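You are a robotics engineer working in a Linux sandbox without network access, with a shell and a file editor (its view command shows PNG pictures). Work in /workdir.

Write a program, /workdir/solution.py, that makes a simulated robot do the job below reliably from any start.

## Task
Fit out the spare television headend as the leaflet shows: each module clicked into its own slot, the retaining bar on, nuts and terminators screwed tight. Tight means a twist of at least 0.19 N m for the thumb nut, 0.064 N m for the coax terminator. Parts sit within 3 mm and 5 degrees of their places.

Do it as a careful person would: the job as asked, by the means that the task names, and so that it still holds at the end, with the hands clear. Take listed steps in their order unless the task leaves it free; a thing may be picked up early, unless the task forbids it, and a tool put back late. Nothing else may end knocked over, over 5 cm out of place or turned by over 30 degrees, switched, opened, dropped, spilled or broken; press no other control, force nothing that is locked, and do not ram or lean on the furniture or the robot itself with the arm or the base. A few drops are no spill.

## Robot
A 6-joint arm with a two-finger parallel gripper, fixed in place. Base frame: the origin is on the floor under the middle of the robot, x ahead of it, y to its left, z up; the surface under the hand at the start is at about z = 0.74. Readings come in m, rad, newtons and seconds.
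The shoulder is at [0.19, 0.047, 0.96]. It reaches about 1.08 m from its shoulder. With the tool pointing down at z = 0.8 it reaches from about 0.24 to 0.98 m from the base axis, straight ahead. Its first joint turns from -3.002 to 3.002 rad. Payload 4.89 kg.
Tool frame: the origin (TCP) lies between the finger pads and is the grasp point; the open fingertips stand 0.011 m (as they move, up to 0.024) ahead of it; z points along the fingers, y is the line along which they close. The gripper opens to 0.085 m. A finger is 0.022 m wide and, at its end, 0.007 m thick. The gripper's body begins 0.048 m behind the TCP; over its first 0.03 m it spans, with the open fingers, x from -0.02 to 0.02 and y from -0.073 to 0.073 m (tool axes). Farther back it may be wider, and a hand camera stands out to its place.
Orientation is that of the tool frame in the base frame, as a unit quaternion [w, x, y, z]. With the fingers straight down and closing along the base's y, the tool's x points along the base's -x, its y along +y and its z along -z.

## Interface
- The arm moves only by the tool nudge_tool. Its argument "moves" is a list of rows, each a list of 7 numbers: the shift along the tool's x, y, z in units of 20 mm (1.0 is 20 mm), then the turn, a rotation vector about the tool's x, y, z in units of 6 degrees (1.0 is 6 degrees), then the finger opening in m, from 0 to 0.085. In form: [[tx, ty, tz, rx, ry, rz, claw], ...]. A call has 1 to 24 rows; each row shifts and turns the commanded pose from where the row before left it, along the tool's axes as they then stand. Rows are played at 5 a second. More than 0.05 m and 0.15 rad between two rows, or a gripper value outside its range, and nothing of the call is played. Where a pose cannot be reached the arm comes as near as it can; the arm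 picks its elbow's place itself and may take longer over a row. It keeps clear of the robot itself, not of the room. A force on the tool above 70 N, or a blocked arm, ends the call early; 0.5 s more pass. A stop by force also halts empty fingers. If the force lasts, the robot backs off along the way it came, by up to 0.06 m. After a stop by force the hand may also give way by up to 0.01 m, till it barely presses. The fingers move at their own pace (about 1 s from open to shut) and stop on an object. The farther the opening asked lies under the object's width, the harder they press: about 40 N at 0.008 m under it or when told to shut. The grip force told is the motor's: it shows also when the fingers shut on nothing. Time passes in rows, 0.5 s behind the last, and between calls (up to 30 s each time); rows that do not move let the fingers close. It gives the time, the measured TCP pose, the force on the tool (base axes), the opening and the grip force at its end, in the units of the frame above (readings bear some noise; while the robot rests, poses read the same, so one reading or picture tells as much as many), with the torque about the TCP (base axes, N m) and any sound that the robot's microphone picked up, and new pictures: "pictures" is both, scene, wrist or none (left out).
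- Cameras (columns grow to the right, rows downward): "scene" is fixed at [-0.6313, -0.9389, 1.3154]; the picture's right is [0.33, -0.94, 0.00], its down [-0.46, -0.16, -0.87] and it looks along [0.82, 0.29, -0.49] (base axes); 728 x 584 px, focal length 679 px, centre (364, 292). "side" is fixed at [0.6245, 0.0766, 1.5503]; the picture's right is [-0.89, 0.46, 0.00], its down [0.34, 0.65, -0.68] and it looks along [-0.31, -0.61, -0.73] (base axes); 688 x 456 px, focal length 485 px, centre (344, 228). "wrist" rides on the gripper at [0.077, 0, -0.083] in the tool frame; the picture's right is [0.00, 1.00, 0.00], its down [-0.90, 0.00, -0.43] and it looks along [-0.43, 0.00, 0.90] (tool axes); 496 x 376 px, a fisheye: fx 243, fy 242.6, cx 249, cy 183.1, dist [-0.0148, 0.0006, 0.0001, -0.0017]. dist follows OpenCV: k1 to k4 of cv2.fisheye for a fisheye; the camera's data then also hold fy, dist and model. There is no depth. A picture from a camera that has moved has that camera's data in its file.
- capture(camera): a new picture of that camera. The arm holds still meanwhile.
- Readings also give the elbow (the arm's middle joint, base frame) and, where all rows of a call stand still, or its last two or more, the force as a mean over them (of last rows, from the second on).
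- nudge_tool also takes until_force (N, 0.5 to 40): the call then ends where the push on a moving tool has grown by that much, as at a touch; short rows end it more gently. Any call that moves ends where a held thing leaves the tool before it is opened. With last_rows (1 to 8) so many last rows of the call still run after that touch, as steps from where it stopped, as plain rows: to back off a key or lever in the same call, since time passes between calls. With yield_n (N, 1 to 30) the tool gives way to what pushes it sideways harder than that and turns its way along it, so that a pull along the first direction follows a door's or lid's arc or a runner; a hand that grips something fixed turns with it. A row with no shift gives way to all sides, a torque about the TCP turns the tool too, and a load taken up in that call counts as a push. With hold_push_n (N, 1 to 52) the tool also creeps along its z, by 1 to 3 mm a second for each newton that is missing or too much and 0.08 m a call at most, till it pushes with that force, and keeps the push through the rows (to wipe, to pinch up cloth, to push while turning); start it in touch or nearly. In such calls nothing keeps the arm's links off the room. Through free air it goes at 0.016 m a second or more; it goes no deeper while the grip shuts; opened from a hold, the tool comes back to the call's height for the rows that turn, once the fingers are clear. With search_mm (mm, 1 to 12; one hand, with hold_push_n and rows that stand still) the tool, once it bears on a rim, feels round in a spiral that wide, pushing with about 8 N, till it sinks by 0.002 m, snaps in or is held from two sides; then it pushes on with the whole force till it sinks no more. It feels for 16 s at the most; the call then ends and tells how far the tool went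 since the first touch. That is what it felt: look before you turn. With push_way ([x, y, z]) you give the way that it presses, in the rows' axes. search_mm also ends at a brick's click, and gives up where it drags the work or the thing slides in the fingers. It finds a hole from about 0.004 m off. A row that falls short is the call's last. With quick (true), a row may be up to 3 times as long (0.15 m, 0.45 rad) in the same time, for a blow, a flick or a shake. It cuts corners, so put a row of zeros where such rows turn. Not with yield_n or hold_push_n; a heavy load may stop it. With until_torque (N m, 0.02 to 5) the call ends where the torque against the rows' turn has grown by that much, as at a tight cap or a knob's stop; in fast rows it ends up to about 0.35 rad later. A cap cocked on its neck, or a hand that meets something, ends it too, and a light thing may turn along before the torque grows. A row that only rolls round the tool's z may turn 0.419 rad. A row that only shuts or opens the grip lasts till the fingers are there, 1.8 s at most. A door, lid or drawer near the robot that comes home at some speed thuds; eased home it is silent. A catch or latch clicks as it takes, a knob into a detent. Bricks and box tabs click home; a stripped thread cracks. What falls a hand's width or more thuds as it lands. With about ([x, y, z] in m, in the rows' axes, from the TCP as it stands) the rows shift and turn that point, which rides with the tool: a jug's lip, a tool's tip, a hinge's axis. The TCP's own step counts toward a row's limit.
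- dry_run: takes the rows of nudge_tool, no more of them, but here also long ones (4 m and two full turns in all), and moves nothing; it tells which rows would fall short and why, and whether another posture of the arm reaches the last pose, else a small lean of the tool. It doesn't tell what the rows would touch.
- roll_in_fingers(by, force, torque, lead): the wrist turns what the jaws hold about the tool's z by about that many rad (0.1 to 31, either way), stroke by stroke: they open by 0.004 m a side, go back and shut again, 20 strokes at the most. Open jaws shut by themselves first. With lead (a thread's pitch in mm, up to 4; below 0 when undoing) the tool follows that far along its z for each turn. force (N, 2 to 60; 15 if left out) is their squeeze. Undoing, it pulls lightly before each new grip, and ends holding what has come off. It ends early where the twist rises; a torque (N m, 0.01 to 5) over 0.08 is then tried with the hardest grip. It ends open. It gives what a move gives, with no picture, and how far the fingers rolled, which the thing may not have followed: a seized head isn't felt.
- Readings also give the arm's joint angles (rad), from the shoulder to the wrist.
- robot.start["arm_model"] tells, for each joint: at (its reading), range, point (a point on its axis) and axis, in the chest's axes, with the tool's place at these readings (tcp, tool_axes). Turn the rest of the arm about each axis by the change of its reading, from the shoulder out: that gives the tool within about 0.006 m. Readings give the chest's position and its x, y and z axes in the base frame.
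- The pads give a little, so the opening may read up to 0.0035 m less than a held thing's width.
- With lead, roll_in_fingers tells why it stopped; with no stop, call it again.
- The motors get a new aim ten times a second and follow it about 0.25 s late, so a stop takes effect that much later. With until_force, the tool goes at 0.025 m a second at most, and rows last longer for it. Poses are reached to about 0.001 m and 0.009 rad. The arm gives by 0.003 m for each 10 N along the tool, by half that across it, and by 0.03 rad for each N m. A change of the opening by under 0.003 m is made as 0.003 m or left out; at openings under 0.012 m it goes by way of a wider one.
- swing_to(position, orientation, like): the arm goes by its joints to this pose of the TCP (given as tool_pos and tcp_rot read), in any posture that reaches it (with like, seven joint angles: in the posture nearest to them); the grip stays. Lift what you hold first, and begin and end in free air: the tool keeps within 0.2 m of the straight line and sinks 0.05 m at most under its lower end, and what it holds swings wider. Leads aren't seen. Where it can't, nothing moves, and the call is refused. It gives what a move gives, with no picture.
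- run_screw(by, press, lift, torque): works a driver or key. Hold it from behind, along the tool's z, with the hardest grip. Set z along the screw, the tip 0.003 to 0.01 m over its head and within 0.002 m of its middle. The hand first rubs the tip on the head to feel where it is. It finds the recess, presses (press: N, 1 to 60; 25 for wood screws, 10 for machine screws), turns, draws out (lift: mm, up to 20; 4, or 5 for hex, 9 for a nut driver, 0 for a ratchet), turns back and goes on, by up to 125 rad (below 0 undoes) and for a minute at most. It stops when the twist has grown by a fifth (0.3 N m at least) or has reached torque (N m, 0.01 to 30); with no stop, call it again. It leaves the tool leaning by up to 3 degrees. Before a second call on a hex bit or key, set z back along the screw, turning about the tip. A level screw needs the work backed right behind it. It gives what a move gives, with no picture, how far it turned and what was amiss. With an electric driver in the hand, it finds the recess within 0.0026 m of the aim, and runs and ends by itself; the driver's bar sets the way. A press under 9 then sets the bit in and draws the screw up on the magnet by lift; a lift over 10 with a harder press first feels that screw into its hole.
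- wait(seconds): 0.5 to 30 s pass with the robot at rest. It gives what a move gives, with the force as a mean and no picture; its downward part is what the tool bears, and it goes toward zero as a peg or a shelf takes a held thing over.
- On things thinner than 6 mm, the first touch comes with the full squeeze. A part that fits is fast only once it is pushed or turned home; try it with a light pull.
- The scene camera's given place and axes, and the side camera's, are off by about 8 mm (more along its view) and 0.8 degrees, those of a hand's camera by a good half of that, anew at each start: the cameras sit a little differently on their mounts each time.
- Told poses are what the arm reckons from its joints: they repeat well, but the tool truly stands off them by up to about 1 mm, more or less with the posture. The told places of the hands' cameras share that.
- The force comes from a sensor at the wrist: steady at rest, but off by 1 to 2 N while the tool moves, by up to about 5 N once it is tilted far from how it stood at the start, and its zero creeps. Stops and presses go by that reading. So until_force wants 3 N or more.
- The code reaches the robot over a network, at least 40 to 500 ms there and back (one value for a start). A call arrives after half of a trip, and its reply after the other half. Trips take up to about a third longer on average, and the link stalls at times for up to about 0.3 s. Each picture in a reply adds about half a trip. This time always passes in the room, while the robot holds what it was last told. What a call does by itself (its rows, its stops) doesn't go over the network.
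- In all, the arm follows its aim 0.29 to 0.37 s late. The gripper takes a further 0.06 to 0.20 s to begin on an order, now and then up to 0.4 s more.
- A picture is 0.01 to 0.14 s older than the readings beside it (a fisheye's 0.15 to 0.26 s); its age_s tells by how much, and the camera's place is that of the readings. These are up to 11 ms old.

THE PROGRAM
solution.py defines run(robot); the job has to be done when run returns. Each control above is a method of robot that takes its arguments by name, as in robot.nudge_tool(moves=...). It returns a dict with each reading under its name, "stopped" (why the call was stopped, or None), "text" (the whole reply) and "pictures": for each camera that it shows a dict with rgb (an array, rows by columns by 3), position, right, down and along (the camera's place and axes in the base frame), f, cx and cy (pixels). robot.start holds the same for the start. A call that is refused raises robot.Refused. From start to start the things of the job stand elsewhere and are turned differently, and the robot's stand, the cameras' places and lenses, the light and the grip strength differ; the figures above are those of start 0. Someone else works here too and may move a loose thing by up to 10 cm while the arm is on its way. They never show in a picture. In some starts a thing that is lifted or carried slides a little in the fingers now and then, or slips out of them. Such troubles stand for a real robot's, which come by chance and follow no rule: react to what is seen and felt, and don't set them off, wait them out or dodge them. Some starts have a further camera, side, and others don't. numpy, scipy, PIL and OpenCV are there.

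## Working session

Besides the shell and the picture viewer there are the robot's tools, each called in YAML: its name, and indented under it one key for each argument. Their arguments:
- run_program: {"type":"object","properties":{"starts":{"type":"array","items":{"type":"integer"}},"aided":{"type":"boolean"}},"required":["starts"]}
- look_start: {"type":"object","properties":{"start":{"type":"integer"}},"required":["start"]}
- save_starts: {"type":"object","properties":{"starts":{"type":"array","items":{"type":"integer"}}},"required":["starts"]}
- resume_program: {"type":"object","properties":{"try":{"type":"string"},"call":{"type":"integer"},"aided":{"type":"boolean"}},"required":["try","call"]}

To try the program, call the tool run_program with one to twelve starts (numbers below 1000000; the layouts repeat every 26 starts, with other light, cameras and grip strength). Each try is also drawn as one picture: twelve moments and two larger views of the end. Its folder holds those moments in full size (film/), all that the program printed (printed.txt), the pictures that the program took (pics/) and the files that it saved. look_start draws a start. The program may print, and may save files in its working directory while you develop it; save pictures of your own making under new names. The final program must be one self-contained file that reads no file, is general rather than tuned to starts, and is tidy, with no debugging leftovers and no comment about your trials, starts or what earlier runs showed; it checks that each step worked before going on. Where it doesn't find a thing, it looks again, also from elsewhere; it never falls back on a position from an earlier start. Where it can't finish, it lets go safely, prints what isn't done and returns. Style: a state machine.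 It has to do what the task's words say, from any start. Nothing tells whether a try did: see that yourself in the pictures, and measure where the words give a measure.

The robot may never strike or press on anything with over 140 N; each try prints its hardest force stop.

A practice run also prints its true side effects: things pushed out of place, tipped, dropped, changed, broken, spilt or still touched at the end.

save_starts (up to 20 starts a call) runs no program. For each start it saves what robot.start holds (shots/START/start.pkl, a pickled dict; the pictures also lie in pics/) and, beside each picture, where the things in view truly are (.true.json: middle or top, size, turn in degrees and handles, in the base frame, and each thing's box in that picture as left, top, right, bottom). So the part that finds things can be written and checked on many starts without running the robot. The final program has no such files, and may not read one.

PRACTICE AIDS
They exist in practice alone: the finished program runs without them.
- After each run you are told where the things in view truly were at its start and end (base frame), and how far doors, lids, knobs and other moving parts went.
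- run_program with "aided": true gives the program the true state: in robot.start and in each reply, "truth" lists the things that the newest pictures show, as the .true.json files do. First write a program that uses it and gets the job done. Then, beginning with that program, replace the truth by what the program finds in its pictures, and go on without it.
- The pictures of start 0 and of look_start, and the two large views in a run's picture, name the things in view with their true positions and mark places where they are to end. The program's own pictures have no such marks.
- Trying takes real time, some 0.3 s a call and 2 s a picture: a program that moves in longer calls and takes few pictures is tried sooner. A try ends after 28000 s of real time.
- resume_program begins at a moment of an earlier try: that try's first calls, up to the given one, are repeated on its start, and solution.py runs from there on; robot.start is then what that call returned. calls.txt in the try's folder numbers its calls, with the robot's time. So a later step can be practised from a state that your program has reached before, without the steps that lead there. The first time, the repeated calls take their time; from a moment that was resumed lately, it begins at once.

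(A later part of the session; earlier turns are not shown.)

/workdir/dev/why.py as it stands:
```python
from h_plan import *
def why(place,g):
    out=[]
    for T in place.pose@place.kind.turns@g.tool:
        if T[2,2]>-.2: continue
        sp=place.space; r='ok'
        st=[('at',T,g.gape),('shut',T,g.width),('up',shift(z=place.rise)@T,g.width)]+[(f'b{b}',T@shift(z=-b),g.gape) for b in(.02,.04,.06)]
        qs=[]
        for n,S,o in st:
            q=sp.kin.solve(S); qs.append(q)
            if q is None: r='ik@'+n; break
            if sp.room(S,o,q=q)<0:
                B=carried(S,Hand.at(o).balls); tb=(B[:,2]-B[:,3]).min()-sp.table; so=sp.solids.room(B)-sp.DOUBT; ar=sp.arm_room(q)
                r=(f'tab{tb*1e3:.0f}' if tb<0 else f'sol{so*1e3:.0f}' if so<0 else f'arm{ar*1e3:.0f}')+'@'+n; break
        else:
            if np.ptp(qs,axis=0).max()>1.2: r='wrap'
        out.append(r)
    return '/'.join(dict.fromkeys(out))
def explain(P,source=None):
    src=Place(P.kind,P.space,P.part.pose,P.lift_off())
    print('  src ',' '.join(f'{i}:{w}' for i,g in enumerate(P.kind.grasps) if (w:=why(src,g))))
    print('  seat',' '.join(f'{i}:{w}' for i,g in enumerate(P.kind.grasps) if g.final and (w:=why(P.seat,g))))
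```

```bash
cd /workdir && cat src/e_view.py src/f1_edges.py src/f2_kinds.py
```

```text
from d_space import *  # BUILD-DROP


# --------------------------------------------------------------------------------------------
# Pictures of the wrist camera
# --------------------------------------------------------------------------------------------
def camera_pose(picture):
    return frame(picture["position"], picture["down"], picture["along"])


class Camera:
    """The wrist camera: where it is told to sit on the tool, and by how much it truly sits off that."""

    def __init__(self, picture, tool):
        self.told = inv(tool) @ camera_pose(picture)
        self.correction = np.eye(4)
        self.table_tone = None
        self.focal = np.float32([picture["f"], picture.get("fy", picture["f"])])
        self.centre = np.float32([picture["cx"], picture["cy"]])
        self.dist = [float(k) for k in picture["dist"]]
        self.size = np.array(picture["rgb"].shape[1::-1])
        self.field = 0.98 * self.size[0] / 2
        pixels = np.stack(np.meshgrid(*map(np.arange, self.size)), axis=-1).astype(float)
        flat = (pixels - self.centre) / self.focal
        bent = np.maximum(np.linalg.norm(flat, axis=2), 1e-9)
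        angles = np.linspace(0, 1.4, 200)
        angle = np.interp(bent, self.bend(angles), angles)
        self.rays = np.dstack([flat * (np.sin(angle) / bent)[..., None], np.cos(angle)])
        self.lit = np.linalg.norm(pixels - self.centre, axis=2) < self.field

    def bend(self, angle):
        (k1, k2, k3, k4), square = self.dist, angle * angle
        return angle * (1 + square * (k1 + square * (k2 + square * (k3 + square * k4))))

    def project(self, points):
        off = np.sqrt(points[..., 0] ** 2 + points[..., 1] ** 2 + 1e-18)
        bent = self.bend(np.minimum(np.arctan2(off, points[..., 2]), 1.4))
        return points[..., :2] * (bent / off)[..., None] * self.focal + self.centre

    @property
    def mount(self):
        return self.told @ self.correction

    def past_fingers(self, opening_mm, mount):
        """1 for the pixels that show the room, 0 for the fingers and the lens's rim."""
        fingers = self.cover(Hand.in_mm(opening_mm).shape, inv(np.reshape(mount, (4, 4))))
        return (self.lit & (cv2.dilate(fingers, np.ones((5, 5), np.uint8)) == 0)).astype(np.float32)

    def balance(self, views):
        """Takes the commonest colour in the views for the table's, against which all others are judged."""
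        tones = np.vstack([view.tones[(view.open > 0) & (self.rays @ view.pose[2, :3] < -0.6)][::7] for view in views])
        counts, a, b = np.histogram2d(tones[:, 1], tones[:, 2], 120, [(-0.45, 0.45)] * 2)
        i, j = np.unravel_index(cv2.GaussianBlur(counts, (0, 0), 1).argmax(), counts.shape)
        self.table_tone = np.median(tones[np.hypot(tones[:, 1] - a[i:i + 2].mean(), tones[:, 2] - b[j:j + 2].mean()) < 0.025], axis=0)

    def cover(self, shape, T):
        """The pixels that a shape covers, given its pose in the camera's frame."""
        mask = np.zeros(self.size[::-1], np.uint8)
        for patch in shape.patches:
            points = apply(T, patch)
            if points[:, 2].max() > 0:
                hull = cv2.convexHull(np.round(self.project(points) * 8).astype(np.int32))
                cv2.fillConvexPoly(mask, hull, 1, shift=3)
        return mask


NEUTRAL = (0.055, 0.047)  # the chroma of grey, less the table's
HUES = dict(  # hue and its tolerance in degrees, and the saturation from which it counts
    red=(-3, 12, 0.35), orange=(-38, 12, 0.42), wood=(-58, 11, 0.17), brass=(-77, 9, 0.22), yellow=(-78, 12, 0.52),
    green=(-138, 18, 0.25), teal=(180, 14, 0.25), blue=(130, 20, 0.25), purple=(52, 22, 0.22))


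class View:
    def __init__(self, camera, picture, tool, opening):
        self.camera, self.tool, self.opening = camera, tool, opening
        self.told = camera_pose(picture)
        self.picture, self.colours = picture["rgb"], {}

    @property
    def rgb(self):
        return self.picture.astype(np.float32)

    @property
    def open(self):
        return self.camera.past_fingers(round(self.opening / MM), tuple(np.round(self.camera.mount, 3).ravel()))

    @property
    def pose(self):
        return self.told @ self.camera.correction

    @property
    def eye(self):
        return self.pose[:3, 3]

    @property
    def tones(self):
        """Brightness and two chromas, as logarithms."""
        return cv2.transform(np.log(self.rgb + 6), np.array([[1 / 3, 1 / 3, 1 / 3], [1, -1, 0], [0, -1, 1]]))

    def shows(self, colour):
        """How well each pixel fits a colour, from 0 to 1."""
        if colour not in self.colours:
            self.colours[colour] = (255 * self.judge(colour)).astype(np.uint8)
        return self.colours[colour] / np.float32(255)

    def judge(self, colour):
        if colour == "red frame":
            red = cv2.morphologyEx(np.uint8(self.shows("red") > 0.5), cv2.MORPH_CLOSE, np.ones((3, 3), np.uint8))
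            for outline in cv2.findContours(red, cv2.RETR_EXTERNAL, cv2.CHAIN_APPROX_SIMPLE)[0]:
                cv2.fillConvexPoly(red, cv2.convexHull(outline), 1)
            return red
        bright, a, b = cv2.split(cv2.GaussianBlur(self.tones, (0, 0), 0.6) - self.camera.table_tone)
        tinge = np.hypot(a, b)
        if np.mean(tinge < 0.02) > 0.05:
            bright -= np.median(bright[tinge < 0.02])
        a, b = a - NEUTRAL[0], b - NEUTRAL[1]
        saturation = np.hypot(a, b)
        if colour in HUES:
            hue, tolerance, least = HUES[colour]
            off = np.abs(wrap(np.arctan2(b, a) - hue * DEG)) / DEG
            return ramp(saturation, 0.75 * least, 1.25 * least) * ramp(off, 1.5 * tolerance, 0.75 * tolerance)
        grey = ramp(tinge - saturation, -0.02, 0.02)
        if colour == "table":
            return (1 - grey) * ramp(tinge, 0.08, 0.05) * ramp(bright, -0.9, -0.6) * ramp(bright, 0.25, 0.15)
        if colour == "light":
            return np.maximum(grey, ramp(bright, 0.15, 0.25)) * ramp(saturation, 0.16, 0.08) * ramp(bright, -0.7, -0.25)
        return np.maximum(grey, ramp(bright, -0.6, -0.9)) * ramp(saturation, 0.25, 0.12) * ramp(bright, -0.2, -0.45)

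    def edge_distances(self):
        """For six slopes, one map under the other: how far each pixel is from an edge of that slope, in quarter pixels."""
        smooth = cv2.GaussianBlur(self.rgb, (0, 0), 0.8)
        dx, dy = cv2.Sobel(smooth, -1, 1, 0), cv2.Sobel(smooth, -1, 0, 1)
        edges = cv2.Canny(np.int16(dx), np.int16(dy), 16, 36, L2gradient=True) > 0
        slope = np.arctan2(2 * np.sum(dx * dy, axis=2), np.sum(dx * dx - dy * dy, axis=2)) / 2 + np.pi / 2
        apart = [np.uint8(~edges | (np.abs(np.sin(slope - k * 30 * DEG)) > 0.42)) for k in range(6)]
        return np.uint8(np.minimum(255, 4 * np.vstack([cv2.distanceTransform(image, cv2.DIST_L2, 3) for image in apart])))

    def project(self, points):
        return self.camera.project(apply(inv(self.pose), points))

    def cover(self, shape, T):
        return self.camera.cover(shape, inv(self.pose) @ T)

    def sees(self, points):
        return sample(self.open, self.project(points)) > 0.99


def sample(image, pixels, smooth=cv2.INTER_LINEAR):
    """The image's values at any array of pixels; zero outside."""
    count = pixels.size // 2
    grid = np.zeros((count // 256 + 1, 256, 2), np.float32)
    grid.reshape(-1, 2)[:count] = pixels.reshape(-1, 2)
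    values = cv2.remap(image, grid, None, smooth).reshape(-1, *image.shape[2:])
    return values[:count].reshape(pixels.shape[:-1] + image.shape[2:])
from e_view import *  # BUILD-DROP


# --------------------------------------------------------------------------------------------
# Fine poses, from a shape's edges
# --------------------------------------------------------------------------------------------
def sight(eye, points, placed, grow):
    """The share of the way from the eye to each point that is free of the placed shapes."""
    share = np.ones(len(points))
    rays = unit(points - eye)
    for shape, T in placed:
        back = inv(T)
        for prism in shape.prisms:
            offset = apply(T, prism.middle[:3, 3]) - eye
            along = np.maximum(rays @ offset, 0)
            near = offset @ offset - along ** 2 < (np.linalg.norm(prism.half) + grow) ** 2
            if near.any():
                share[near] = np.minimum(share[near], prism.entry(apply(back, eye), apply(back, points[near]), grow))
    return share


def outline_in(view, shape, T, others):
    """The shape's edge points that the view shows: in its own frame, as pixels, and with their normals."""
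    eye = apply(inv(T), view.eye)
    pixel = np.linalg.norm(eye - shape.centre) / view.camera.focal[0]
    points, along, _, _ = shape.edge_points(eye, *shape.outline(eye, 3 * pixel))
    world = apply(T, points)
    pixels = view.project(world)
    tangent = view.project(apply(T, points + along * pixel)) - pixels
    keep = view.sees(world) & (np.linalg.norm(tangent, axis=1) > 0.2)
    keep &= np.all((pixels > 4) & (pixels < view.camera.size - 5), axis=1)
    keep[keep] = sight(view.eye, world[keep] + 2 * MM * unit(view.eye - world[keep]), others, 0.5 * MM) == 1
    return points[keep], pixels[keep], unit(tangent[keep]) @ [[0, 1], [-1, 0]]


def nearest_edges(view, pixels, normals, reach):
    """How far along each normal the picture has an edge, and how clear that edge is, from 0 to 1."""
    if len(pixels) == 0:
        return np.zeros(0), np.zeros(0)
    steps = np.arange(-reach - 1, reach + 1.01, 0.25)
    lines = pixels[:, None] + steps[:, None] * normals[:, None]
    beside = (normals @ [[0, 1], [-1, 0]])[:, None]
    profile = sample(view.rgb, np.array([lines - beside, lines, lines + beside]), cv2.INTER_CUBIC).mean(axis=0)
    slope = cv2.GaussianBlur(np.linalg.norm(profile[:, 4:] - profile[:, :-4], axis=2), (7, 1), 1.5)
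    before, at, after, steps = slope[:, :-2], slope[:, 1:-1], slope[:, 2:], steps[3:-3]
    merit = np.where((at >= before) & (at > after), at * np.exp(-0.85 * (steps / reach) ** 2), 0)
    best = np.arange(len(pixels)), merit.argmax(axis=1)
    a, b, c = before[best], at[best], after[best]
    offset = steps[best[1]] + 0.125 * (a - c) / np.minimum(a - 2 * b + c, -1e-6)
    return np.clip(offset, -reach, reach), np.where(merit[best] > 0, np.clip((b - 5) / 15, 0, 1), 0)


def red_rim(view, pixels, normals, reach):
    """The same for the outermost of the pixels and the rim of the chassis's red, which no other edge is mistaken for."""
    if len(pixels) < 3:
        return np.zeros(len(pixels)), np.zeros(len(pixels))
    hull = cv2.convexHull(np.float32(pixels))
    outermost = np.array([cv2.pointPolygonTest(hull, pixel, True) < 1 for pixel in pixels.tolist()])
    lines = pixels[:, None] + np.linspace(-reach, reach, 41)[:, None] * normals[:, None]
    red = sample(view.shows("red frame"), lines)
    drop = red[:, 0] - red[:, -1]
    return np.sign(drop) * (2 * red.mean(axis=1) - 1) * reach, outermost * np.abs(drop) * sample(view.open, lines).min(axis=1)


def fit_edges(shape, T, views, others, spread, axes=None, reaches=(3, 2, 1.5, 1.2), mount_spread=None, edges=nearest_edges):
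    """Moves a pose until the shape's edges lie on those of the pictures.

    `spread` is how far the pose may plausibly shift (mm) and turn (degrees) along the frame `axes`.
    With `mount_spread` the camera's seat on the tool is corrected too.
    Returns the pose and the share of the edges that were found in place.
    """
    camera = views[0].camera
    axes = shift(*apply(T, shape.centre)) if axes is None else axes
    local, seat = inv(axes) @ T, camera.correction
    scale = np.array(list(spread) + list(mount_spread or [])) * np.resize([MM] * 3 + [DEG] * 3, 12 if mount_spread else 6)

    def poses(x):
        d = x * scale
        return axes @ pose(d[:3], d[3:6]) @ local, seat @ pose(d[6:9], d[9:]) if mount_spread else seat

    x, support = np.zeros(len(scale)), 0.0
    for reach in reaches:
        T, camera.correction = poses(x)
        seen = [(view, *outline_in(view, shape, T, others)) for view in views]
        offset, clear = map(np.concatenate, zip(*[edges(view, pixels, normals, reach) for view, _, pixels, normals in seen]))
        if len(offset) < 8:
            return T, 0.0

        def moved(x):
            T, correction = poses(x)
            return np.concatenate([np.sum((camera.project(apply(inv(view.told @ correction) @ T, points)) - pixels) * normals, axis=1)
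                                   for view, points, pixels, normals in seen])

        J = np.column_stack([moved(x + 1e-3 * e) / 1e-3 for e in np.eye(len(x))])
        step = np.zeros(len(x))
        for _ in range(8):
            weight = clear / (1 + ((J @ step - offset) / (0.3 * reach)) ** 2) / reach
            step = np.linalg.solve(J.T @ (J * weight[:, None]) + np.eye(len(x)), J.T @ (weight * offset) - x)
        x = x + step
        support = np.mean(np.minimum(1, 3 * clear) * (np.abs(J @ step - offset) < 0.8))
    T, camera.correction = poses(x)
    return T, support
from f1_edges import *  # BUILD-DROP


# --------------------------------------------------------------------------------------------
# Kinds of things: how they look, how they rest and how the hand may hold them
# --------------------------------------------------------------------------------------------
class Grasp:
    """A hold on a part: where the fingertips close (mm), along which line, and which way they point."""

    def __init__(self, tip, closing, pointing, width, gape, cost, final):
        self.width, self.gape, self.cost, self.final = width * MM, gape * MM, cost, final
        self.tool = frame(np.array(tip) * MM, closing, pointing) @ shift(z=-finger_reach(self.width))


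class Kind:
    """`ups` are the ways that point up when it rests; `turns` leave it as it was, `twins` only nearly so."""

    def __init__(self, shape, colour, ups=(UP,), turns=(), twins=(), grasps=(), height=0.0):
        self.shape, self.colour, self.grasps, self.twins = shape, colour, grasps, twins
        self.turns, self.round = np.array([np.eye(4), *turns]), turns is SPINS
        self.rests = [self.resting(up) for up in ups]
        self.found_as = [shift(z=height) @ self.resting(UP)] * bool(height) + self.rests
        self.girth = np.median(shape.high - shape.low)
        self.facets, self.creases, self.skin = shape.facets(140), shape.creases(110), shape.surface(0.012)
        margin = max(min(0.4 * self.girth, 0.01), 0.12 * self.girth)
        self.halo = Shape(*[box(*(2 * (prism.half + margin) / MM), at=prism.middle) for prism in shape.prisms]).facets(140)

    def resting(self, up):
        axis = np.cross(up, UP)
        T = pose(rotvec=unit(axis if axis.any() else (1, 0, 0)) * np.arccos(unit(up)[2])) @ shift(*-self.shape.centre)
        return shift(z=-apply(T, self.shape.corners)[:, 2].min()) @ T

    def settled(self, T, table):
        """The pose of rest that a measured pose stands for; None if it leans or lies on something else."""
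        if self.round and abs(T[2, 2]) < 0.7:
            T = T @ rot_z(np.arctan2(T[2, 1], T[2, 0]))
        for rest in self.found_as:
            level = shift(*apply(T, self.shape.centre)[:2], table) @ rot_z(yaw_of(T @ inv(rest))) @ rest
            if self.differ(level, T) < 4.5 * MM:
                return level
        return None

    def differ(self, poses, T):
        """How far the corners move from each pose to another, turns that change nothing aside."""
        marks = np.column_stack([self.shape.bounds * (UP if self.round else 1), np.ones(8)]).T
        turned = T @ self.turns[:1 if self.round else None] @ marks
        return np.linalg.norm(np.asarray(poses)[..., None, :, :] @ marks - turned, axis=-2).max(axis=-1).min(axis=-1)

    def unlike(self, poses, scores, count, apart):
        """The numbers of the best poses that lie well apart."""
        left, best = np.argsort(-scores), []
        while len(left) and len(best) < count:
            best.append(left[0])
            left = left[self.differ(poses[left], poses[left[0]]) > apart]
        return best

    def flipped(self, T, turn):
        return T @ shift(*self.shape.centre) @ turn @ shift(*-self.shape.centre)


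def slant(axis, degrees):
    """The way of fingers that point down the part's z, their hand leaning toward an axis."""
    return -np.cos(degrees * DEG) * UP - np.sin(degrees * DEG) * np.array(axis, float)


X, Y = np.eye(3)[:2]
SPINS = [rot_z(k * 30 * DEG) for k in range(1, 12)]


def module_kind(thick, colour, height=0.0, plug=True):
    """A module is held by its handle, or, on its way to a better hold, by its body."""
    grasps = []
    for way in (-1, 1):
        grasps.append(Grasp((0, HANDLE_Y, 7), way * Y, -UP, 36, 54, 0, True))
        for side in (-1, 1):
            for lean in (20, 35, 45, 55, 70, 90):
                tip = (-side * min(3, thick / 2 - 9.5), HANDLE_Y, 13.5 if lean < 80 else 17.5)
                grasps.append(Grasp(tip, way * Y, slant(side * X, lean), 36, 54, abs(lean - 45) / 60 + 0.2, lean < 60))
            for lean in (-40, -20, 0, 20, 40):
                depth = side * max(thick / 2 - 20, 5 + 11 * np.sin(abs(lean) * DEG) - thick / 2)
                grasps.append(Grasp((depth, 0, -34 - lean / 4), way * Y, slant(side * X, 90 - lean), BODY, 85, abs(lean) / 60 + 0.3, False))
            for lean in (-55, -40, -20):
                depth = side * max(thick / 2 - 20, 5 + 11 * np.sin(abs(lean) * DEG) - thick / 2)
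                pointing = -side * np.cos(lean * DEG) * X - np.sin(lean * DEG) * Y
                grasps.append(Grasp((depth, -17, (FLANGE - BODY) / 2), way * UP, pointing, BODY + FLANGE, 85, abs(lean) / 60 + 0.8, False))
        for lean in (0, -20, 20, -40, 40):
            grasps.append(Grasp((0, HANDLE_Y, 11), way * X, slant(Y, lean), 12, 28, abs(lean) / 60 + 0.6, True))
    return Kind(module_shape(thick, plug), colour, [(1, 0, 0.012), (-1, 0, 0.012)], twins=[rot_z(np.pi)], grasps=grasps, height=height)


def bar_kind():
    grasps = [Grasp((x, 0, -3.5 + 11 * np.sin(abs(lean) * DEG)), Y, slant(X, lean), 15, 34, abs(lean) / 40 + abs(x + 55) / 100, abs(x) < 60)
              for x in (-135, -95, -55, 0, 55, 95, 135) for lean in (0, -15, 15, -30, 30)]
    return Kind(Shape(box(319, 15, BAR_HEIGHT)), "light", turns=[rot_z(np.pi), rot_x(np.pi), rot_y(np.pi)], grasps=grasps)


def cap_kind(shape, colour, ups):
    """A nut or a terminator: its thread opens at the origin, toward -z."""
    width, height = round(2 * shape.high[0] / MM), shape.high[2] / MM
    grasps = [Grasp((0, 0, 4.5), Y, -UP, width, width + 18, 0, True)]
    for way in (-1, 1):
        for lean in (15, 30, 45, 60, 75, 90, 105, 120, 135, 150, 165, 180):
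            low = 11 * np.sin(lean * DEG) + 2.5
            tip = (max(-4, 11 * abs(np.cos(lean * DEG)) + 2.5 - width / 2), 0, np.interp(lean, (89, 91), (low, height - low)))
            grasps.append(Grasp(tip, way * Y, slant(X, lean), width, width + 18, 0.2 + abs(lean % 90 - 45) / 200, False))
        for depth in (-3, 0, 3):
            grasps.append(Grasp((depth, 0, height / 2), way * UP, -X, height, height + 18, 0.6 + depth / 20, False))
    return Kind(shape, colour, ups, SPINS, [rot_x(np.pi)], grasps)
```

```bash
cd /workdir && cat src/f3_search.py src/tracing.py dev/build.py dev/b.sh dev/rec.py dev/show.py dev/heldset.py; ls dev; ls; ls runs 2>/dev/null | tail -20
```

```text
from f2_kinds import *  # BUILD-DROP
from tracing import *  # BUILD-DROP


# --------------------------------------------------------------------------------------------
# Rough poses, from a kind's colour and silhouette
# --------------------------------------------------------------------------------------------
CELL = 0.005


def grid(T, half_x, half_y):
    """Points of the plane z = 0 of a frame, a cell apart."""
    x, y = np.meshgrid(np.arange(-half_x, half_x, CELL), np.arange(-half_y, half_y, CELL))
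    return apply(T, np.dstack([x, y, 0 * x]))


class Sighting:
    """Where one view shows a colour, and how far it sees before known things, or `alike` coloured ones, bar the way."""

    def __init__(self, view, colour, others=(), alike=()):
        rays = view.camera.rays[1::3, 1::3]
        ends = apply(view.pose, 3 * rays.reshape(-1, 3))
        depth = 3 * sight(view.eye, ends, others, MM) * (sight(view.eye, ends, alike, 2.5 * MM) == 1)
        depth = cv2.resize(np.float32(depth).reshape(rays.shape[:2]), view.camera.size, interpolation=cv2.INTER_NEAREST)
        self.view, self.back = view, inv(view.pose)
        self.layers = np.dstack([view.shows(colour), view.open, depth])

    def at(self, points):
        """For points in the camera's frame: whether the view sees them, and whether it sees the colour there."""
        colour, free, depth = np.moveaxis(sample(self.layers, self.view.camera.project(points)), -1, 0)
        seen = free * (np.einsum("...i,...i", points, points) < (depth + 4 * MM) ** 2)
        return seen, seen * colour

    def areas(self, poses, facets):
        """For each pose of a surface: the area of its silhouette, of what is in sight, and of the colour in that."""
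        points, normals = (np.float32(part) for part in facets)
        poses = np.float32(self.back @ poses)
        turn, origin = poses[:, :3, :3], poses[:, None, :3, 3]
        placed = points @ turn.transpose(0, 2, 1) + origin
        facing = -(np.sum(points * normals, axis=1) + (origin @ turn)[:, 0] @ normals.T)
        area = np.maximum(facing, 0) / np.sqrt(np.einsum("...i,...i", placed, placed))
        return [np.sum(area * part, axis=1) for part in (1, *self.at(placed))]

    def edges(self, poses, creases):
        """For each pose of a shape: the length of its edges in sight, and of those that lie near the picture's."""
        points, steps, faces = (np.float32(part) for part in creases[:3])
        poses = np.float32(self.back @ poses)
        turn, origin = poses[:, :3, :3], poses[:, None, :3, 3]
        placed = points @ turn.transpose(0, 2, 1) + origin
        front = sum(np.sum(points * normals, axis=1) + (origin @ turn)[:, 0] @ normals.T < 0 for normals in faces.transpose(1, 0, 2))
        camera = self.view.camera
        pixels = camera.project(placed)
        du, dv = np.moveaxis(camera.project(placed + steps @ turn.transpose(0, 2, 1)) - pixels, -1, 0)
        length = np.sqrt(du * du + dv * dv) * ((front == 1) | ((front == 2) & ~creases[3])) * self.at(placed)[0]
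        pixels[..., 1] += np.round(np.arctan2(dv, du) / (30 * DEG)) % 6 * camera.size[1]
        near = 1 / (1 + sample(self.view.edge_distances, pixels) / np.float32(8))
        return length.sum(axis=1), np.sum(length * near, axis=1)


def glow(sightings, points):
    """The share of the views that see the colour at each point."""
    seen, coloured = sum((np.array(s.at(np.float32(apply(s.back, points)))) for s in sightings), np.zeros((2, *points.shape[:-1]), np.float32))
    return coloured / (seen + 0.3)


def likeness(kind, sightings, poses):
    """For each pose: the overlap of the silhouette and the colour near it, as a share of their union."""
    poses = np.asarray(poses)
    whole, seen, inside = np.sum([s.areas(poses, kind.facets) for s in sightings], axis=0)
    around = np.sum([s.areas(poses, kind.halo)[2] for s in sightings], axis=0)
    return inside / (seen + np.maximum(around - inside, 0) + 0.15 * (whole - seen) + 1e-12)


def rating(kind, sightings, poses):
    seen, near = np.sum([s.edges(poses, kind.creases) for s in sightings], axis=0)
    return np.sqrt(likeness(kind, sightings, poses) + 0.05) * near / (seen + 10)


def nudged(poses, centre, shifts, turns):
    """The poses, each shifted and turned about its centre."""
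    out = poses.copy()
    out[:, :3, :3] = Rotation.from_rotvec(turns).as_matrix() @ poses[:, :3, :3]
    out[:, :3, 3] += (poses - out)[:, :3, :3] @ centre + shifts
    return out


SLIDING, TUMBLING, PINCHED = (1, 1, 0, 0, 0, 1), (1, 1, 1, 1, 1, 1), (1, 0, 1, 0, 1, 0)


def climb(kind, sightings, seeds, freedom, rng, axes=np.eye(3)):
    """Improves the likeliest seeds of each attitude by trial, with the given shifts and turns along the axes."""
    scores = np.concatenate([rating(kind, sightings, part) for part in np.array_split(seeds, len(seeds) // 200 + 1)])
    step = np.repeat([0.2 * kind.girth, 0.25 * kind.girth / kind.shape.radius], 3) * freedom
    rounds = 3 * sum(freedom) + 1
    for scale, count in zip(np.geomspace(1, 0.08, rounds), np.linspace(20, 6, rounds).astype(int)):
        best = kind.unlike(seeds, scores, count, 0.4 * kind.girth)
        seeds, scores = seeds[best], scores[best]
        moves = rng.normal(size=(12 * len(best), 6)) * step * scale * (rng.random((12 * len(best), 6)) < 0.7)
        trials = nudged(np.repeat(seeds, 12, axis=0), kind.shape.centre, moves[:, :3] @ axes.T, moves[:, 3:] @ axes.T)
        rated = rating(kind, sightings, trials).reshape(-1, 12)
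        better = rated.max(axis=1) > scores
        seeds[better] = trials[12 * np.arange(len(best)) + rated.argmax(axis=1)][better]
        scores[better] = rated.max(axis=1)[better]
    return seeds


def patches_of_colour(kind, sightings, floor, heights):
    """Yields the clouds of points over the floor grid that may hold a thing's centre, the likeliest first."""
    points = floor + np.reshape(heights, (-1, 1, 1, 1)) * UP
    layers = glow(sightings, points)
    size = kind.girth / CELL
    peaks = np.array([cv2.GaussianBlur(layer, (0, 0), 0.25 * size) - cv2.GaussianBlur(layer, (0, 0), 0.8 * size) for layer in layers])
    while peaks.max() > 0.06:
        peak = np.unravel_index(peaks.argmax(), peaks.shape)
        distance = np.linalg.norm(points[..., :2] - points[peak][:2], axis=-1)
        near = (distance < kind.shape.radius + CELL) & (layers > 0.5 * layers[distance < 0.5 * kind.girth].max())
        yield points[near], layers[near] ** 3 / np.sum(layers[near] ** 3)
        peaks[distance < kind.girth + CELL] = 0
"""development only: logs calls, pictures and fits"""
import pickle, numpy as np, time, cv2
from a_geom import *
np.set_printoptions(suppress=True,linewidth=200,precision=4)
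class LOG:
    f=None; p=None; views=0; calls=0; on=True; truth=None; t0=time.time()
def note(*a):
    if LOG.on=='print': print(*a); return
    if not LOG.on: return
    if LOG.f is None: LOG.f=open('notes.txt','w')
    print(*a,file=LOG.f,flush=True)
def dump(**k):
    if LOG.on is not True: return
    if LOG.p is None: LOG.p=open('log.pkl','wb')
    pickle.dump(k,LOG.p); LOG.p.flush()
KNOWN={'stopped','text','time','tool_pos','tcp_rot','contact_force','moment','opening','grip_force','joint angles','elbow','chest position','chest axes','pictures','truth','mean force','arm_model'}
def trace_call(arm,n,opt):
    l=arm.reply; LOG.calls+=1
    d=(arm.tool[:3,3]-arm.aim[:3,3])*1e3; r=rotvec_of(arm.tool@inv(arm.aim))*1e3
    ex={k.replace('the tool went since the first touch','went'):v for k,v in l.items() if k not in KNOWN and not k.startswith(('joints allow','stopped in'))}
    o={k:v for k,v in opt.items() if k not in('pictures','push_way')}
    J=lambda a:str(a.tolist()).replace(' ','')
    note(f"   c{LOG.calls} t{l['time']} n{n} p{J((arm.tool[:3,3]*1e3).round(1))} d{J(d.round(1))} r{J(r.round(0).astype(int))} F{J(arm.force.round(1))} o{l['opening']}",o or '',(l['stopped'] or '')[:130],ex or '')
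def trace_state(job,state):
    note(f"> {state.__name__} {job.part.name if job.part else ''} t{job.arm.reply['time']:.0f} w{time.time()-LOG.t0:.0f}")
def trace_view(arm,view,pic):
    view.id=LOG.views; LOG.views+=1; LOG.truth=arm.reply.get('truth') or LOG.truth
    dump(kind='view',id=view.id,pic={k:(cv2.imencode('.png',v)[1] if k=='rgb' else v) for k,v in pic.items()},tool=arm.tool,opening=arm.opening,call=LOG.calls,truth=LOG.truth,t=arm.reply['time'])
    note(f'   view {view.id}')
TRUE={'card':'channel card','nut':'thumb nut','terminator':'coax terminator','chassis':'headend chassis'}
def trace_fit(how,thing,fit,views,scene,expected=None):
    msg=''
    if fit.pose is not None:
        c=apply(fit.pose,thing.shape.centre)
        if scene.chassis.pose is not None: msg+=f' at{(apply(inv(scene.chassis.pose),c)*1e3).round().astype(int).tolist()} tilt{np.arccos(np.clip(fit.pose[2,2],-1,1))/DEG:.0f}'.replace(', ',',')
        if expected is not None:
            D=inv(views[0].tool)@fit.pose@inv(expected)@views[0].tool; msg+=f' slid{(D[:3,3]*1e3).round(1).tolist()}{(rotvec_of(D)/DEG).round(1).tolist()}'.replace(', ',',')
        elif thing.pose is not None: msg+=f' moved {thing.kind.differ(fit.pose,thing.pose)*1e3:.1f}'
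        n=TRUE.get(thing.name.split()[-1],thing.name); ts=[np.array(t['centre'])-c for t in LOG.truth or [] if t['name']==n]
        if ts: msg+=f' TRUE{(min(ts,key=np.linalg.norm)*1e3).round(1).tolist()}'.replace(', ',',')
    note(f'  {how} {thing.name} {fit.merit:.2f}{msg} cpu{time.process_time():.0f}')
    dump(kind='fit',how=how,name=thing.name,merit=fit.merit,pose=fit.pose,expected=expected,views=[v.id for v in views],poses={t.name:t.pose for t in scene.things},table=scene.table,correction=views[0].camera.correction,tone=views[0].camera.table_tone,call=LOG.calls)
"""build.py dev|final: writes /workdir/solution.py"""
import sys,re,json
ORDER='a_geom b_shape c_models d_space e_view f1_edges f2_kinds f3_search f4_scene h_plan g_arm i_job'.split()
dev=sys.argv[1]=='dev'
out=[open('/workdir/src/head.txt').read().rstrip('\n')+'\n']
for name in ORDER:
    lines=open(f'/workdir/src/{name}.py').read().split('\n')
    lines=[l for l in lines if not (l.endswith('# BUILD-DROP') and (not dev or l.startswith('from ')))]
    text='\n'.join(lines).strip('\n')+'\n'
    out.append(text if name=='a_geom' else '\n\n'+text)
    if dev and name=='a_geom':
        out.append('\n\n'+open('/workdir/src/tracing.py').read().replace('from a_geom import *\n',''))
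text=''.join(out)
if dev:
    text+='''

import os
CFG=%r
def run(robot):
    only = CFG.get(os.getcwd().split('start')[-1])
    class Partial(Job):
        def choose(self):
            if not any(not p.done and any(w in p.name for w in only) for p in self.scene.parts): return self.finish
            parts = self.scene.parts
            self.scene.parts = [p for p in parts if any(w in p.name for w in only)]
            state = Job.choose(self)
            self.scene.parts = parts
            return state
    (Partial if only else Job)(robot).run()
'''%json.load(open('/workdir/dev/cfg.json'))
open('/workdir/solution.py','w').write(text)
compile(text,'solution.py','exec'); print(len(text.split('\n')),'lines')
#!/bin/bash
# b.sh run from-pattern lines : brief notes
grep -v '^   view' /workdir/runs/$1/notes.txt | grep -Ev "^   c[0-9]+ .* o[0-9.]+ *$" | sed -n "/$2/,\$p" | grep -Ev "^> (plan|approach|grasp|lift|carry|choose|back_off|plan_again|tick_off) " | sed "s/ cpu.*//; s/stopped in row [0-9]*: \(.\{22\}\)[^{]*/STOP \1/; s/ w[0-9]*\$//; s/ t[0-9.]* n[0-9]* / /; s/ r\[[-0-9,]*\]//; s/'until_force': /uf/; s/{'roll'.*)}/ROLL/; s/the force on the tool //" | head -${3:-50} | cut -c1-${W:-170}
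import sys,glob,pickle,time; sys.path.insert(0,'/workdir/src'); sys.path.insert(0,'/workdir/dev')
from i_job import *
from tile import tile
from data import draw
LOG.on='print'
def records(run):
    f=open(f'/workdir/runs/{run}/log.pkl','rb')
    while True:
        try: yield pickle.load(f)
        except Exception: return
class Run:
    def __init__(s,run):
        s.V={}; s.F=[]; s.cam=None; s.truth={}
        for r in records(run):
            if r['kind']=='view':
                p=dict(r['pic']); p['rgb']=cv2.imdecode(p['rgb'],1)
                s.cam=s.cam or Camera(p,r['tool']); v=s.V[r['id']]=View(s.cam,p,r['tool'],r['opening']); v.id=r['id']; v.truth=r['truth']; v.call=r['call']
            elif r['kind']=='fit': s.F.append(r)
    def scene(s,f):
        sc=Scene(); sc.table=f['table']; s.cam.correction=f['correction']; s.cam.table_tone=f['tone']
        for t in sc.things: t.pose=f['poses'][t.name]
        return sc,next(t for t in sc.things if t.name==f['name']),[s.V[i] for i in f['views']]
    def fits(s,how=None,name=''): return [f for f in s.F if (how is None or f['how'] in how.split(',')) and name in f['name']]
    def pics(s,f,scale=2,margin=25):
        sc,t,vs=s.scene(f); return [draw(v,[(t.shape,f['pose'])]+([(t.shape,f['expected'])] if f['expected'] is not None else []),scale,margin) for v in vs]
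# show.py run how name first count [scale] [cols] [margin]
from rec import *
R=Run(sys.argv[1]); F=R.fits(sys.argv[2],sys.argv[3])[int(sys.argv[4]):][:int(sys.argv[5])]
scale=float(sys.argv[6]) if len(sys.argv)>6 else 2; cols=int(sys.argv[7]) if len(sys.argv)>7 else 3; margin=int(sys.argv[8]) if len(sys.argv)>8 else 25
ims=[];lab=[]
for f in F:
    if f['pose'] is None: continue
    p=R.pics(f,scale,margin); ims+=p; lab+=[f"{f['how']} {f['merit']:.2f} v{i}" for i in f['views']]
tile(ims,cols,1,labels=lab)
from rec import *
from held import true_of
import pickle
def build(runs):
    out=[]
    for run in runs:
        R=Run(run); F=[f for f in R.fits('held')]; seen=set()
        for f in F:
            if f['views'][0] in seen: continue
            seen.add(f['views'][0])
            sc,t,vs=R.scene(f); v=vs[0]
            tr=true_of(v,t.name,apply(f['expected'],t.shape.centre))
            ch=[x for x in v.truth if x['name']=='headend chassis']
            if tr: out.append(dict(run=run,id=v.id,name=t.name,pic=dict(position=v.told[:3,3],down=v.told[:3,1],along=v.told[:3,2],rgb=v.picture),cam=R.cam,tool=v.tool,opening=v.opening,expected=f['expected'],truth=tr,correction=f['correction'],tone=f['tone']))
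    return out
def load():
    S=pickle.load(open('/tmp/held.pkl','rb')); sc=Scene()
    for c in S:
        c['cam'].correction=c['correction']; c['cam'].table_tone=c['tone']
        yield c,sc,next(t for t in sc.things if t.name==c['name']),View(c['cam'],c['pic'],c['tool'],c['opening'])
if __name__=='__main__':
    S=build(sys.argv[1:]); pickle.dump(S,open('/tmp/held.pkl','wb')); print(len(S))
__pycache__
a.png
b.png
b.sh
ba.py
basic.py
build.py
c3.py
cal.pkl
cfg.json
ch_par.pkl
col.pkl
col.py
data.py
devsol.py
easel.py
f0.png
f1.png
f10.png
f11.png
f16.png
f2.png
f22.png
f24.png
f4.png
f5.png
f7.png
f9.png
gt.pkl
gt.py
held.py
heldset.py
lay.py
m_ch.py
m_mod.py
m_scene_0.png
m_scene_18.png
m_scene_9.png
m_side_0.png
m_side_18.png
m_side_9.png
m_wrist_0.png
m_wrist_18.png
m_wrist_9.png
mont.py
n.sh
o1
o2
pos3.pkl
rec.py
show.py
sol_015.py
survey.py
t1.py
t2.py
t3.py
t4.py
t5.py
t6.py
t7.py
t_bay.py
t_col.py
t_dbg.py
t_dbg2.py
t_find.py
t_kin.py
t_map.py
t_nut.py
t_plan.py
t_twin.py
tile.py
truth.py
vis0.py
why.py
dev
pics
runs
shots
solution.py
src
start0
013_start5
014_start1
014_start10
014_start2
014_start4
014_start5
014_start9
015_start26
015_start27
015_start28
015_start29
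015_start30
015_start31
015_start32
015_start33
015_start34
015_start35
016_start27
016_start29
017_start27
```

View /workdir/start0/pics/000_side.png

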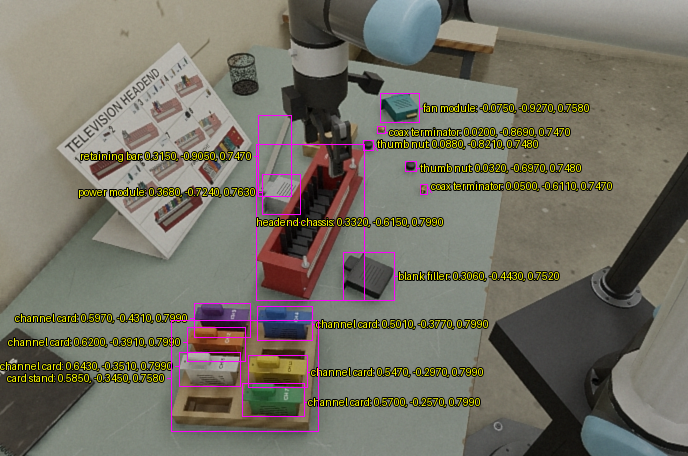

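```bash
cd /workdir && ls runs/015_start29 runs/016_start27 runs/017_start27; for s in 29 33 34 35; do echo == $s; grep -a "review " runs/015_start$s/notes.txt | cut -c1-120; cat runs/015_start$s/printed.txt; done; cat dev/held.py; cat dev/t_twin.py; cat dev/t_plan.py
```

```text
runs/015_start29:
calls.txt
film
film.png
log.pkl
notes.txt
pics
printed.txt
solution.py

runs/016_start27:
calls.txt
film
film.png
pics
printed.txt
probe.pkl
solution.py

runs/017_start27:
calls.txt
film
film.png
pics
printed.txt
probe.pkl
solution.py
== 29
> review chassis t1919 w2981
  review power module 0.84 at[-136,-2,64] tilt1 moved 1.0 TRUE[-0.8,0.6,0.3] cpu169
  review orange card 0.70 at[-100,-2,65] tilt0 moved 1.6 TRUE[-0.2,0.3,-1.6] cpu169
  review blue card 0.74 at[-72,-2,65] tilt1 moved 1.5 TRUE[-1.0,1.6,-1.1] cpu169
  review white card 0.77 at[-47,-2,65] tilt0 moved 0.4 TRUE[-0.7,0.4,-1.0] cpu170
  review green card 0.82 at[-22,-2,64] tilt0 moved 0.7 TRUE[-0.5,0.7,-0.7] cpu170
  review purple card 0.77 at[6,-2,65] tilt0 moved 1.5 TRUE[-1.2,2.4,-1.5] cpu171
  review yellow card 0.80 at[32,-2,64] tilt0 moved 1.4 TRUE[-1.3,1.3,-0.4] cpu171
  review blank filler 0.66 at[57,-2,68] tilt0 moved 1.1 TRUE[0.1,0.8,0.0] cpu171
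  review fan module 0.73 at[90,-2,64] tilt0 moved 1.9 TRUE[-1.0,1.9,1.0] cpu172
  review retaining bar 0.73 at[-25,-45,102] tilt1 moved 1.8 TRUE[-0.4,0.4,0.0] cpu172
  review left thumb nut 0.79 at[-175,-44,116] tilt0 moved 1.9 TRUE[-1.4,0.7,0.6] cpu172
  review right thumb nut 0.83 at[125,-44,116] tilt0 moved 1.8 TRUE[-0.6,1.2,0.5] cpu172
  review front terminator 0.43 at[166,-16,104] tilt0 moved 1.2 TRUE[-0.9,1.2,-0.3] cpu173
  review rear terminator 0.37 at[166,26,104] tilt180 moved 20.9 TRUE[-0.3,0.7,-0.4] cpu173
power module: it is not where it was
fan module: it did not go into its slot
left thumb nut: it did not come tight
The headend is fitted out.
== 33
> review chassis t2236 w3155
  review power module 0.77 at[-136,-2,65] tilt0 moved 0.9 TRUE[0.6,0.7,1.0] cpu242
  review orange card 0.65 at[-100,-2,66] tilt0 moved 2.0 TRUE[0.3,-0.9,-0.9] cpu243
  review blue card 0.76 at[-72,-2,65] tilt0 moved 1.4 TRUE[2.0,1.3,-0.6] cpu243
  review white card 0.74 at[-47,-2,65] tilt0 moved 0.5 TRUE[0.4,-0.1,0.1] cpu243
  review green card 0.86 at[-22,-2,66] tilt0 moved 2.2 TRUE[0.7,-0.4,-1.8] cpu244
  review purple card 0.78 at[6,-2,66] tilt0 moved 2.1 TRUE[2.2,1.3,-1.2] cpu244
  review yellow card 0.79 at[31,-2,65] tilt0 moved 0.8 TRUE[1.1,0.0,-0.2] cpu245
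  review blank filler 0.77 at[56,-1,69] tilt0 moved 1.6 TRUE[0.1,-0.0,-0.4] cpu245
  review fan module 0.81 at[89,-2,66] tilt1 moved 1.8 TRUE[1.1,-0.5,0.0] cpu245
  review retaining bar 0.73 at[-26,-45,102] tilt2 moved 1.2 TRUE[0.9,-0.1,0.9] cpu246
  review left thumb nut 0.84 at[-175,-44,117] tilt0 moved 0.8 TRUE[0.7,1.0,0.3] cpu246
  review right thumb nut 0.83 at[124,-44,117] tilt0 moved 1.0 TRUE[0.2,-0.1,0.6] cpu246
  review front terminator 0.52 at[166,-16,104] tilt0 moved 1.7 TRUE[-0.0,0.3,1.0] cpu247
  review rear terminator 0.53 at[166,26,104] tilt0 moved 1.6 TRUE[0.3,-0.0,0.9] cpu247
rear terminator: the fingers did not close on it
rear terminator: it is not where it was
rear terminator: it did not come tight
The headend is fitted out.
== 34
> review chassis t2334 w3649
  review power module 0.76 at[-136,-2,65] tilt0 moved 1.4 TRUE[0.2,-1.1,-0.2] cpu193
  review orange card 0.61 at[-101,-2,65] tilt0 moved 2.1 TRUE[1.2,-2.6,-1.0] cpu194
  review blue card 0.72 at[-72,-1,64] tilt0 moved 1.6 TRUE[-0.2,-0.3,-0.2] cpu194
  review white card 0.70 at[-47,-2,65] tilt0 moved 0.7 TRUE[0.6,-1.1,-0.5] cpu195
  review green card 0.83 at[-22,-1,65] tilt1 moved 2.1 TRUE[0.1,-2.3,-0.7] cpu195
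  review purple card 0.80 at[6,-2,65] tilt0 moved 1.4 TRUE[0.6,-0.0,-1.0] cpu196
  review yellow card 0.79 at[31,-3,65] tilt0 moved 1.2 TRUE[1.2,-1.0,-1.1] cpu196
  review blank filler 0.70 at[57,-1,66] tilt0 moved 3.0 TRUE[-0.1,-1.2,2.0] cpu196
  review fan module 0.84 at[89,-2,66] tilt0 moved 1.6 TRUE[0.9,-1.1,-0.5] cpu197
  review retaining bar 0.75 at[-26,-44,102] tilt3 moved 2.2 TRUE[0.9,-0.7,0.1] cpu197
  review left thumb nut 0.78 at[-175,-44,117] tilt0 moved 0.8 TRUE[-0.1,-1.4,-0.0] cpu197
  review right thumb nut 0.84 at[124,-44,117] tilt0 moved 0.8 TRUE[0.6,-1.2,0.0] cpu197
  review front terminator 0.52 at[166,-16,104] tilt0 moved 1.3 TRUE[0.6,-1.4,0.3] cpu198
  review rear terminator 0.54 at[166,26,103] tilt0 moved 1.8 TRUE[0.6,-1.5,0.7] cpu198
retaining bar: it did not go over the studs
left thumb nut: it did not come tight
right thumb nut: it did not come tight
The headend is fitted out.
== 35
> review chassis t2084 w3051
  review power module 0.79 at[-136,-2,64] tilt0 moved 1.1 TRUE[-0.6,-1.3,0.9] cpu159
  review orange card 0.60 at[-100,-2,65] tilt0 moved 1.6 TRUE[-0.5,-2.2,-0.6] cpu159
  review blue card 0.74 at[-72,-1,64] tilt0 moved 1.6 TRUE[-1.0,0.0,0.1] cpu160
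  review white card 0.69 at[-47,-2,64] tilt0 moved 1.2 TRUE[-0.8,-1.0,0.6] cpu160
  review green card 0.80 at[-22,-2,64] tilt0 moved 1.8 TRUE[-0.9,-1.9,-0.2] cpu161
  review purple card 0.78 at[6,-1,65] tilt0 moved 1.4 TRUE[-0.9,0.4,-0.3] cpu161
  review yellow card 0.77 at[31,-2,64] tilt0 moved 0.7 TRUE[-0.6,-0.6,-0.3] cpu162
  review blank filler 0.77 at[56,-1,68] tilt0 moved 1.5 TRUE[-0.9,-1.7,0.1] cpu162
  review fan module 0.79 at[89,-2,65] tilt0 moved 0.7 TRUE[-0.4,-0.6,0.7] cpu163
  review retaining bar 0.76 at[-26,-44,102] tilt0 moved 1.6 TRUE[-0.5,-1.2,0.3] cpu163
  review left thumb nut 0.82 at[-175,-44,117] tilt0 moved 1.3 TRUE[-0.4,-1.1,0.6] cpu164
  review right thumb nut 0.86 at[124,-44,116] tilt0 moved 1.5 TRUE[-0.2,-0.8,0.8] cpu164
  review front terminator 0.46 at[166,-16,104] tilt0 moved 1.1 TRUE[-0.4,-1.0,0.2] cpu164
  review rear terminator 0.52 at[166,26,104] tilt0 moved 1.3 TRUE[-0.3,-1.1,0.3] cpu165
blank filler: it did not go into its slot
blank filler: it did not go into its slot
blank filler: it did not go into its slot
blank filler: it did not go into its slot
blank filler: it did not go into its slot
The headend is fitted out.
# lists how far each held part truly stood from where it was expected (tool frame)
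from rec import *
from tracing import TRUE
def true_of(v,name,c):
    n=TRUE.get(name.split()[-1],name); ts=[t for t in v.truth if t['name']==n]
    return min(ts,key=lambda t:np.linalg.norm(np.array(t['centre'])-c)) if ts else None
if __name__=='__main__':
  for run in sys.argv[1:]:
    R=Run(run); F=R.fits('held')
    for i in range(0,len(F),2):
        f=F[i]; sc,t,vs=R.scene(f); v=vs[0]
        c=apply(f['expected'],t.shape.centre); tr=true_of(v,t.name,c)
        if tr is None: continue
        e=v.tool[:3,:3].T@(np.array(tr['centre'])-c)*1e3
        ea=v.tool[:3,:3].T@(np.array(tr['centre'])-apply(f['pose'],t.shape.centre))*1e3
        tilt=np.arccos(np.clip(f['expected'][2,2],-1,1))/DEG
        if max(np.linalg.norm(e),np.linalg.norm(ea))>3.2: print(run[-2:],i,t.name,f"v{v.id} exp{e.round(1)} near{ea.round(1)} tilt {tilt:.0f}/{tr.get('tilt',0)} m {f['merit']:.2f} {F[i+1]['merit']:.2f}")
from rec import *
LOG.on=False
from held import true_of
for s in range(26,36):
    R=Run(f'015_start{s}'); o=''
    for f in R.fits('follow'):
        sc,t,vs=R.scene(f)
        if not t.is_module or len(vs)!=2: continue
        tr=true_of(vs[-1],t.name,apply(f['pose'],t.shape.centre)); 
        if tr is None: continue
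        S=[sc.sighting(t,v) for v in vs]; m=[]
        for T in (f['pose'],t.kind.flipped(f['pose'],t.kind.twins[0])):
            T,sup=fit_edges(t.shape,T,vs,sc.placed(t),(4,4,1.5,2,2,4),reaches=(5,3,2,1.5,1.2))
            m.append((np.sqrt(sup*likeness(t.kind,S,[T])[0]),rating(t.kind,S,[T])[0]))
        o+=f" {t.name[:2]}{(m[0][0]-m[1][0])*100:.0f}/{(m[0][1]/m[1][1]-1)*100:.0f}"
    print(s,o)
from gt import *
from h_plan import *
LOG.on=False
G=pickle.load(open('gt.pkl','rb'))
if sys.argv[1]=='self':
    for p in Scene().parts[::1]:
        if p.name.split()[0] in('blue','white','green','purple','yellow','right','rear'): continue
        o=[]
        for g in p.kind.grasps:
            m=[]
            for op,back in ((g.width,0),(g.gape,0),(g.gape,.01),(g.gape,.02),(g.gape,.04)):
                H=Hand.at(op); b=carried(g.tool@shift(z=-back),H.balls if op==g.gape else H.balls[H.pads:]); m.append(Solids([(p.shape,np.eye(4))]).room(b))
            o.append(round(min(m)*1e3))
        print(p.name,len(p.kind.skin),o)
    sys.exit()
from why import explain
import os
WHY=os.environ.get('WHY','').split(',')
for s in map(int,sys.argv[1:]):
    cam,vs,L=load(f'011_start{s}'); vs=[vs[0]]+vs[3:]; cam.balance(vs[:9]); sc=Scene(); sc.chassis.pose,cam.correction=cal[s]; sc.table=cal[s][0][2,3]
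    kin=Kinematics(pickle.load(open(f'/workdir/shots/{s}/start.pkl','rb')))
    left=list(G[s])
    for t in sc.things[1:]:
        key={'card stand':'cstand','module stand':'mstand','blank filler':'filler','retaining bar':'bar'}.get(t.name,{'nut':'nut','terminator':'term'}.get(t.name.split()[-1],t.name.split()[0]))
        for i,(n,k,T) in enumerate(left):
            if n==key: t.pose=T; left.pop(i); break
    sc.map_table(vs[:9]); sc.map_clutter(vs); msg=f'{s} clutter{len(sc.clutter)}'
    for p in sc.parts:
        t=time.time(); msg+=' '+p.name[:3]+':'
        for k in range(3):
            P=Planner(sc,kin,p)
            if k==0 and p.name[:3] in WHY: print(s,p.name,'r',np.linalg.norm((p.centre-kin.base)[:2]).round(2)); explain(P)
            if WHY[0]: break
            m=P.from_rest()
            if m is None: msg+='NONE'; break
            msg+=f'g{p.kind.grasps.index(m.grasp)}'; p.pose=m.target
            if m.to_seat: break
        p.done=True; p.pose=sc.seat(p)
        if time.time()-t>1: msg+=f'({time.time()-t:.0f}s)'
    print(msg,flush=True)
```

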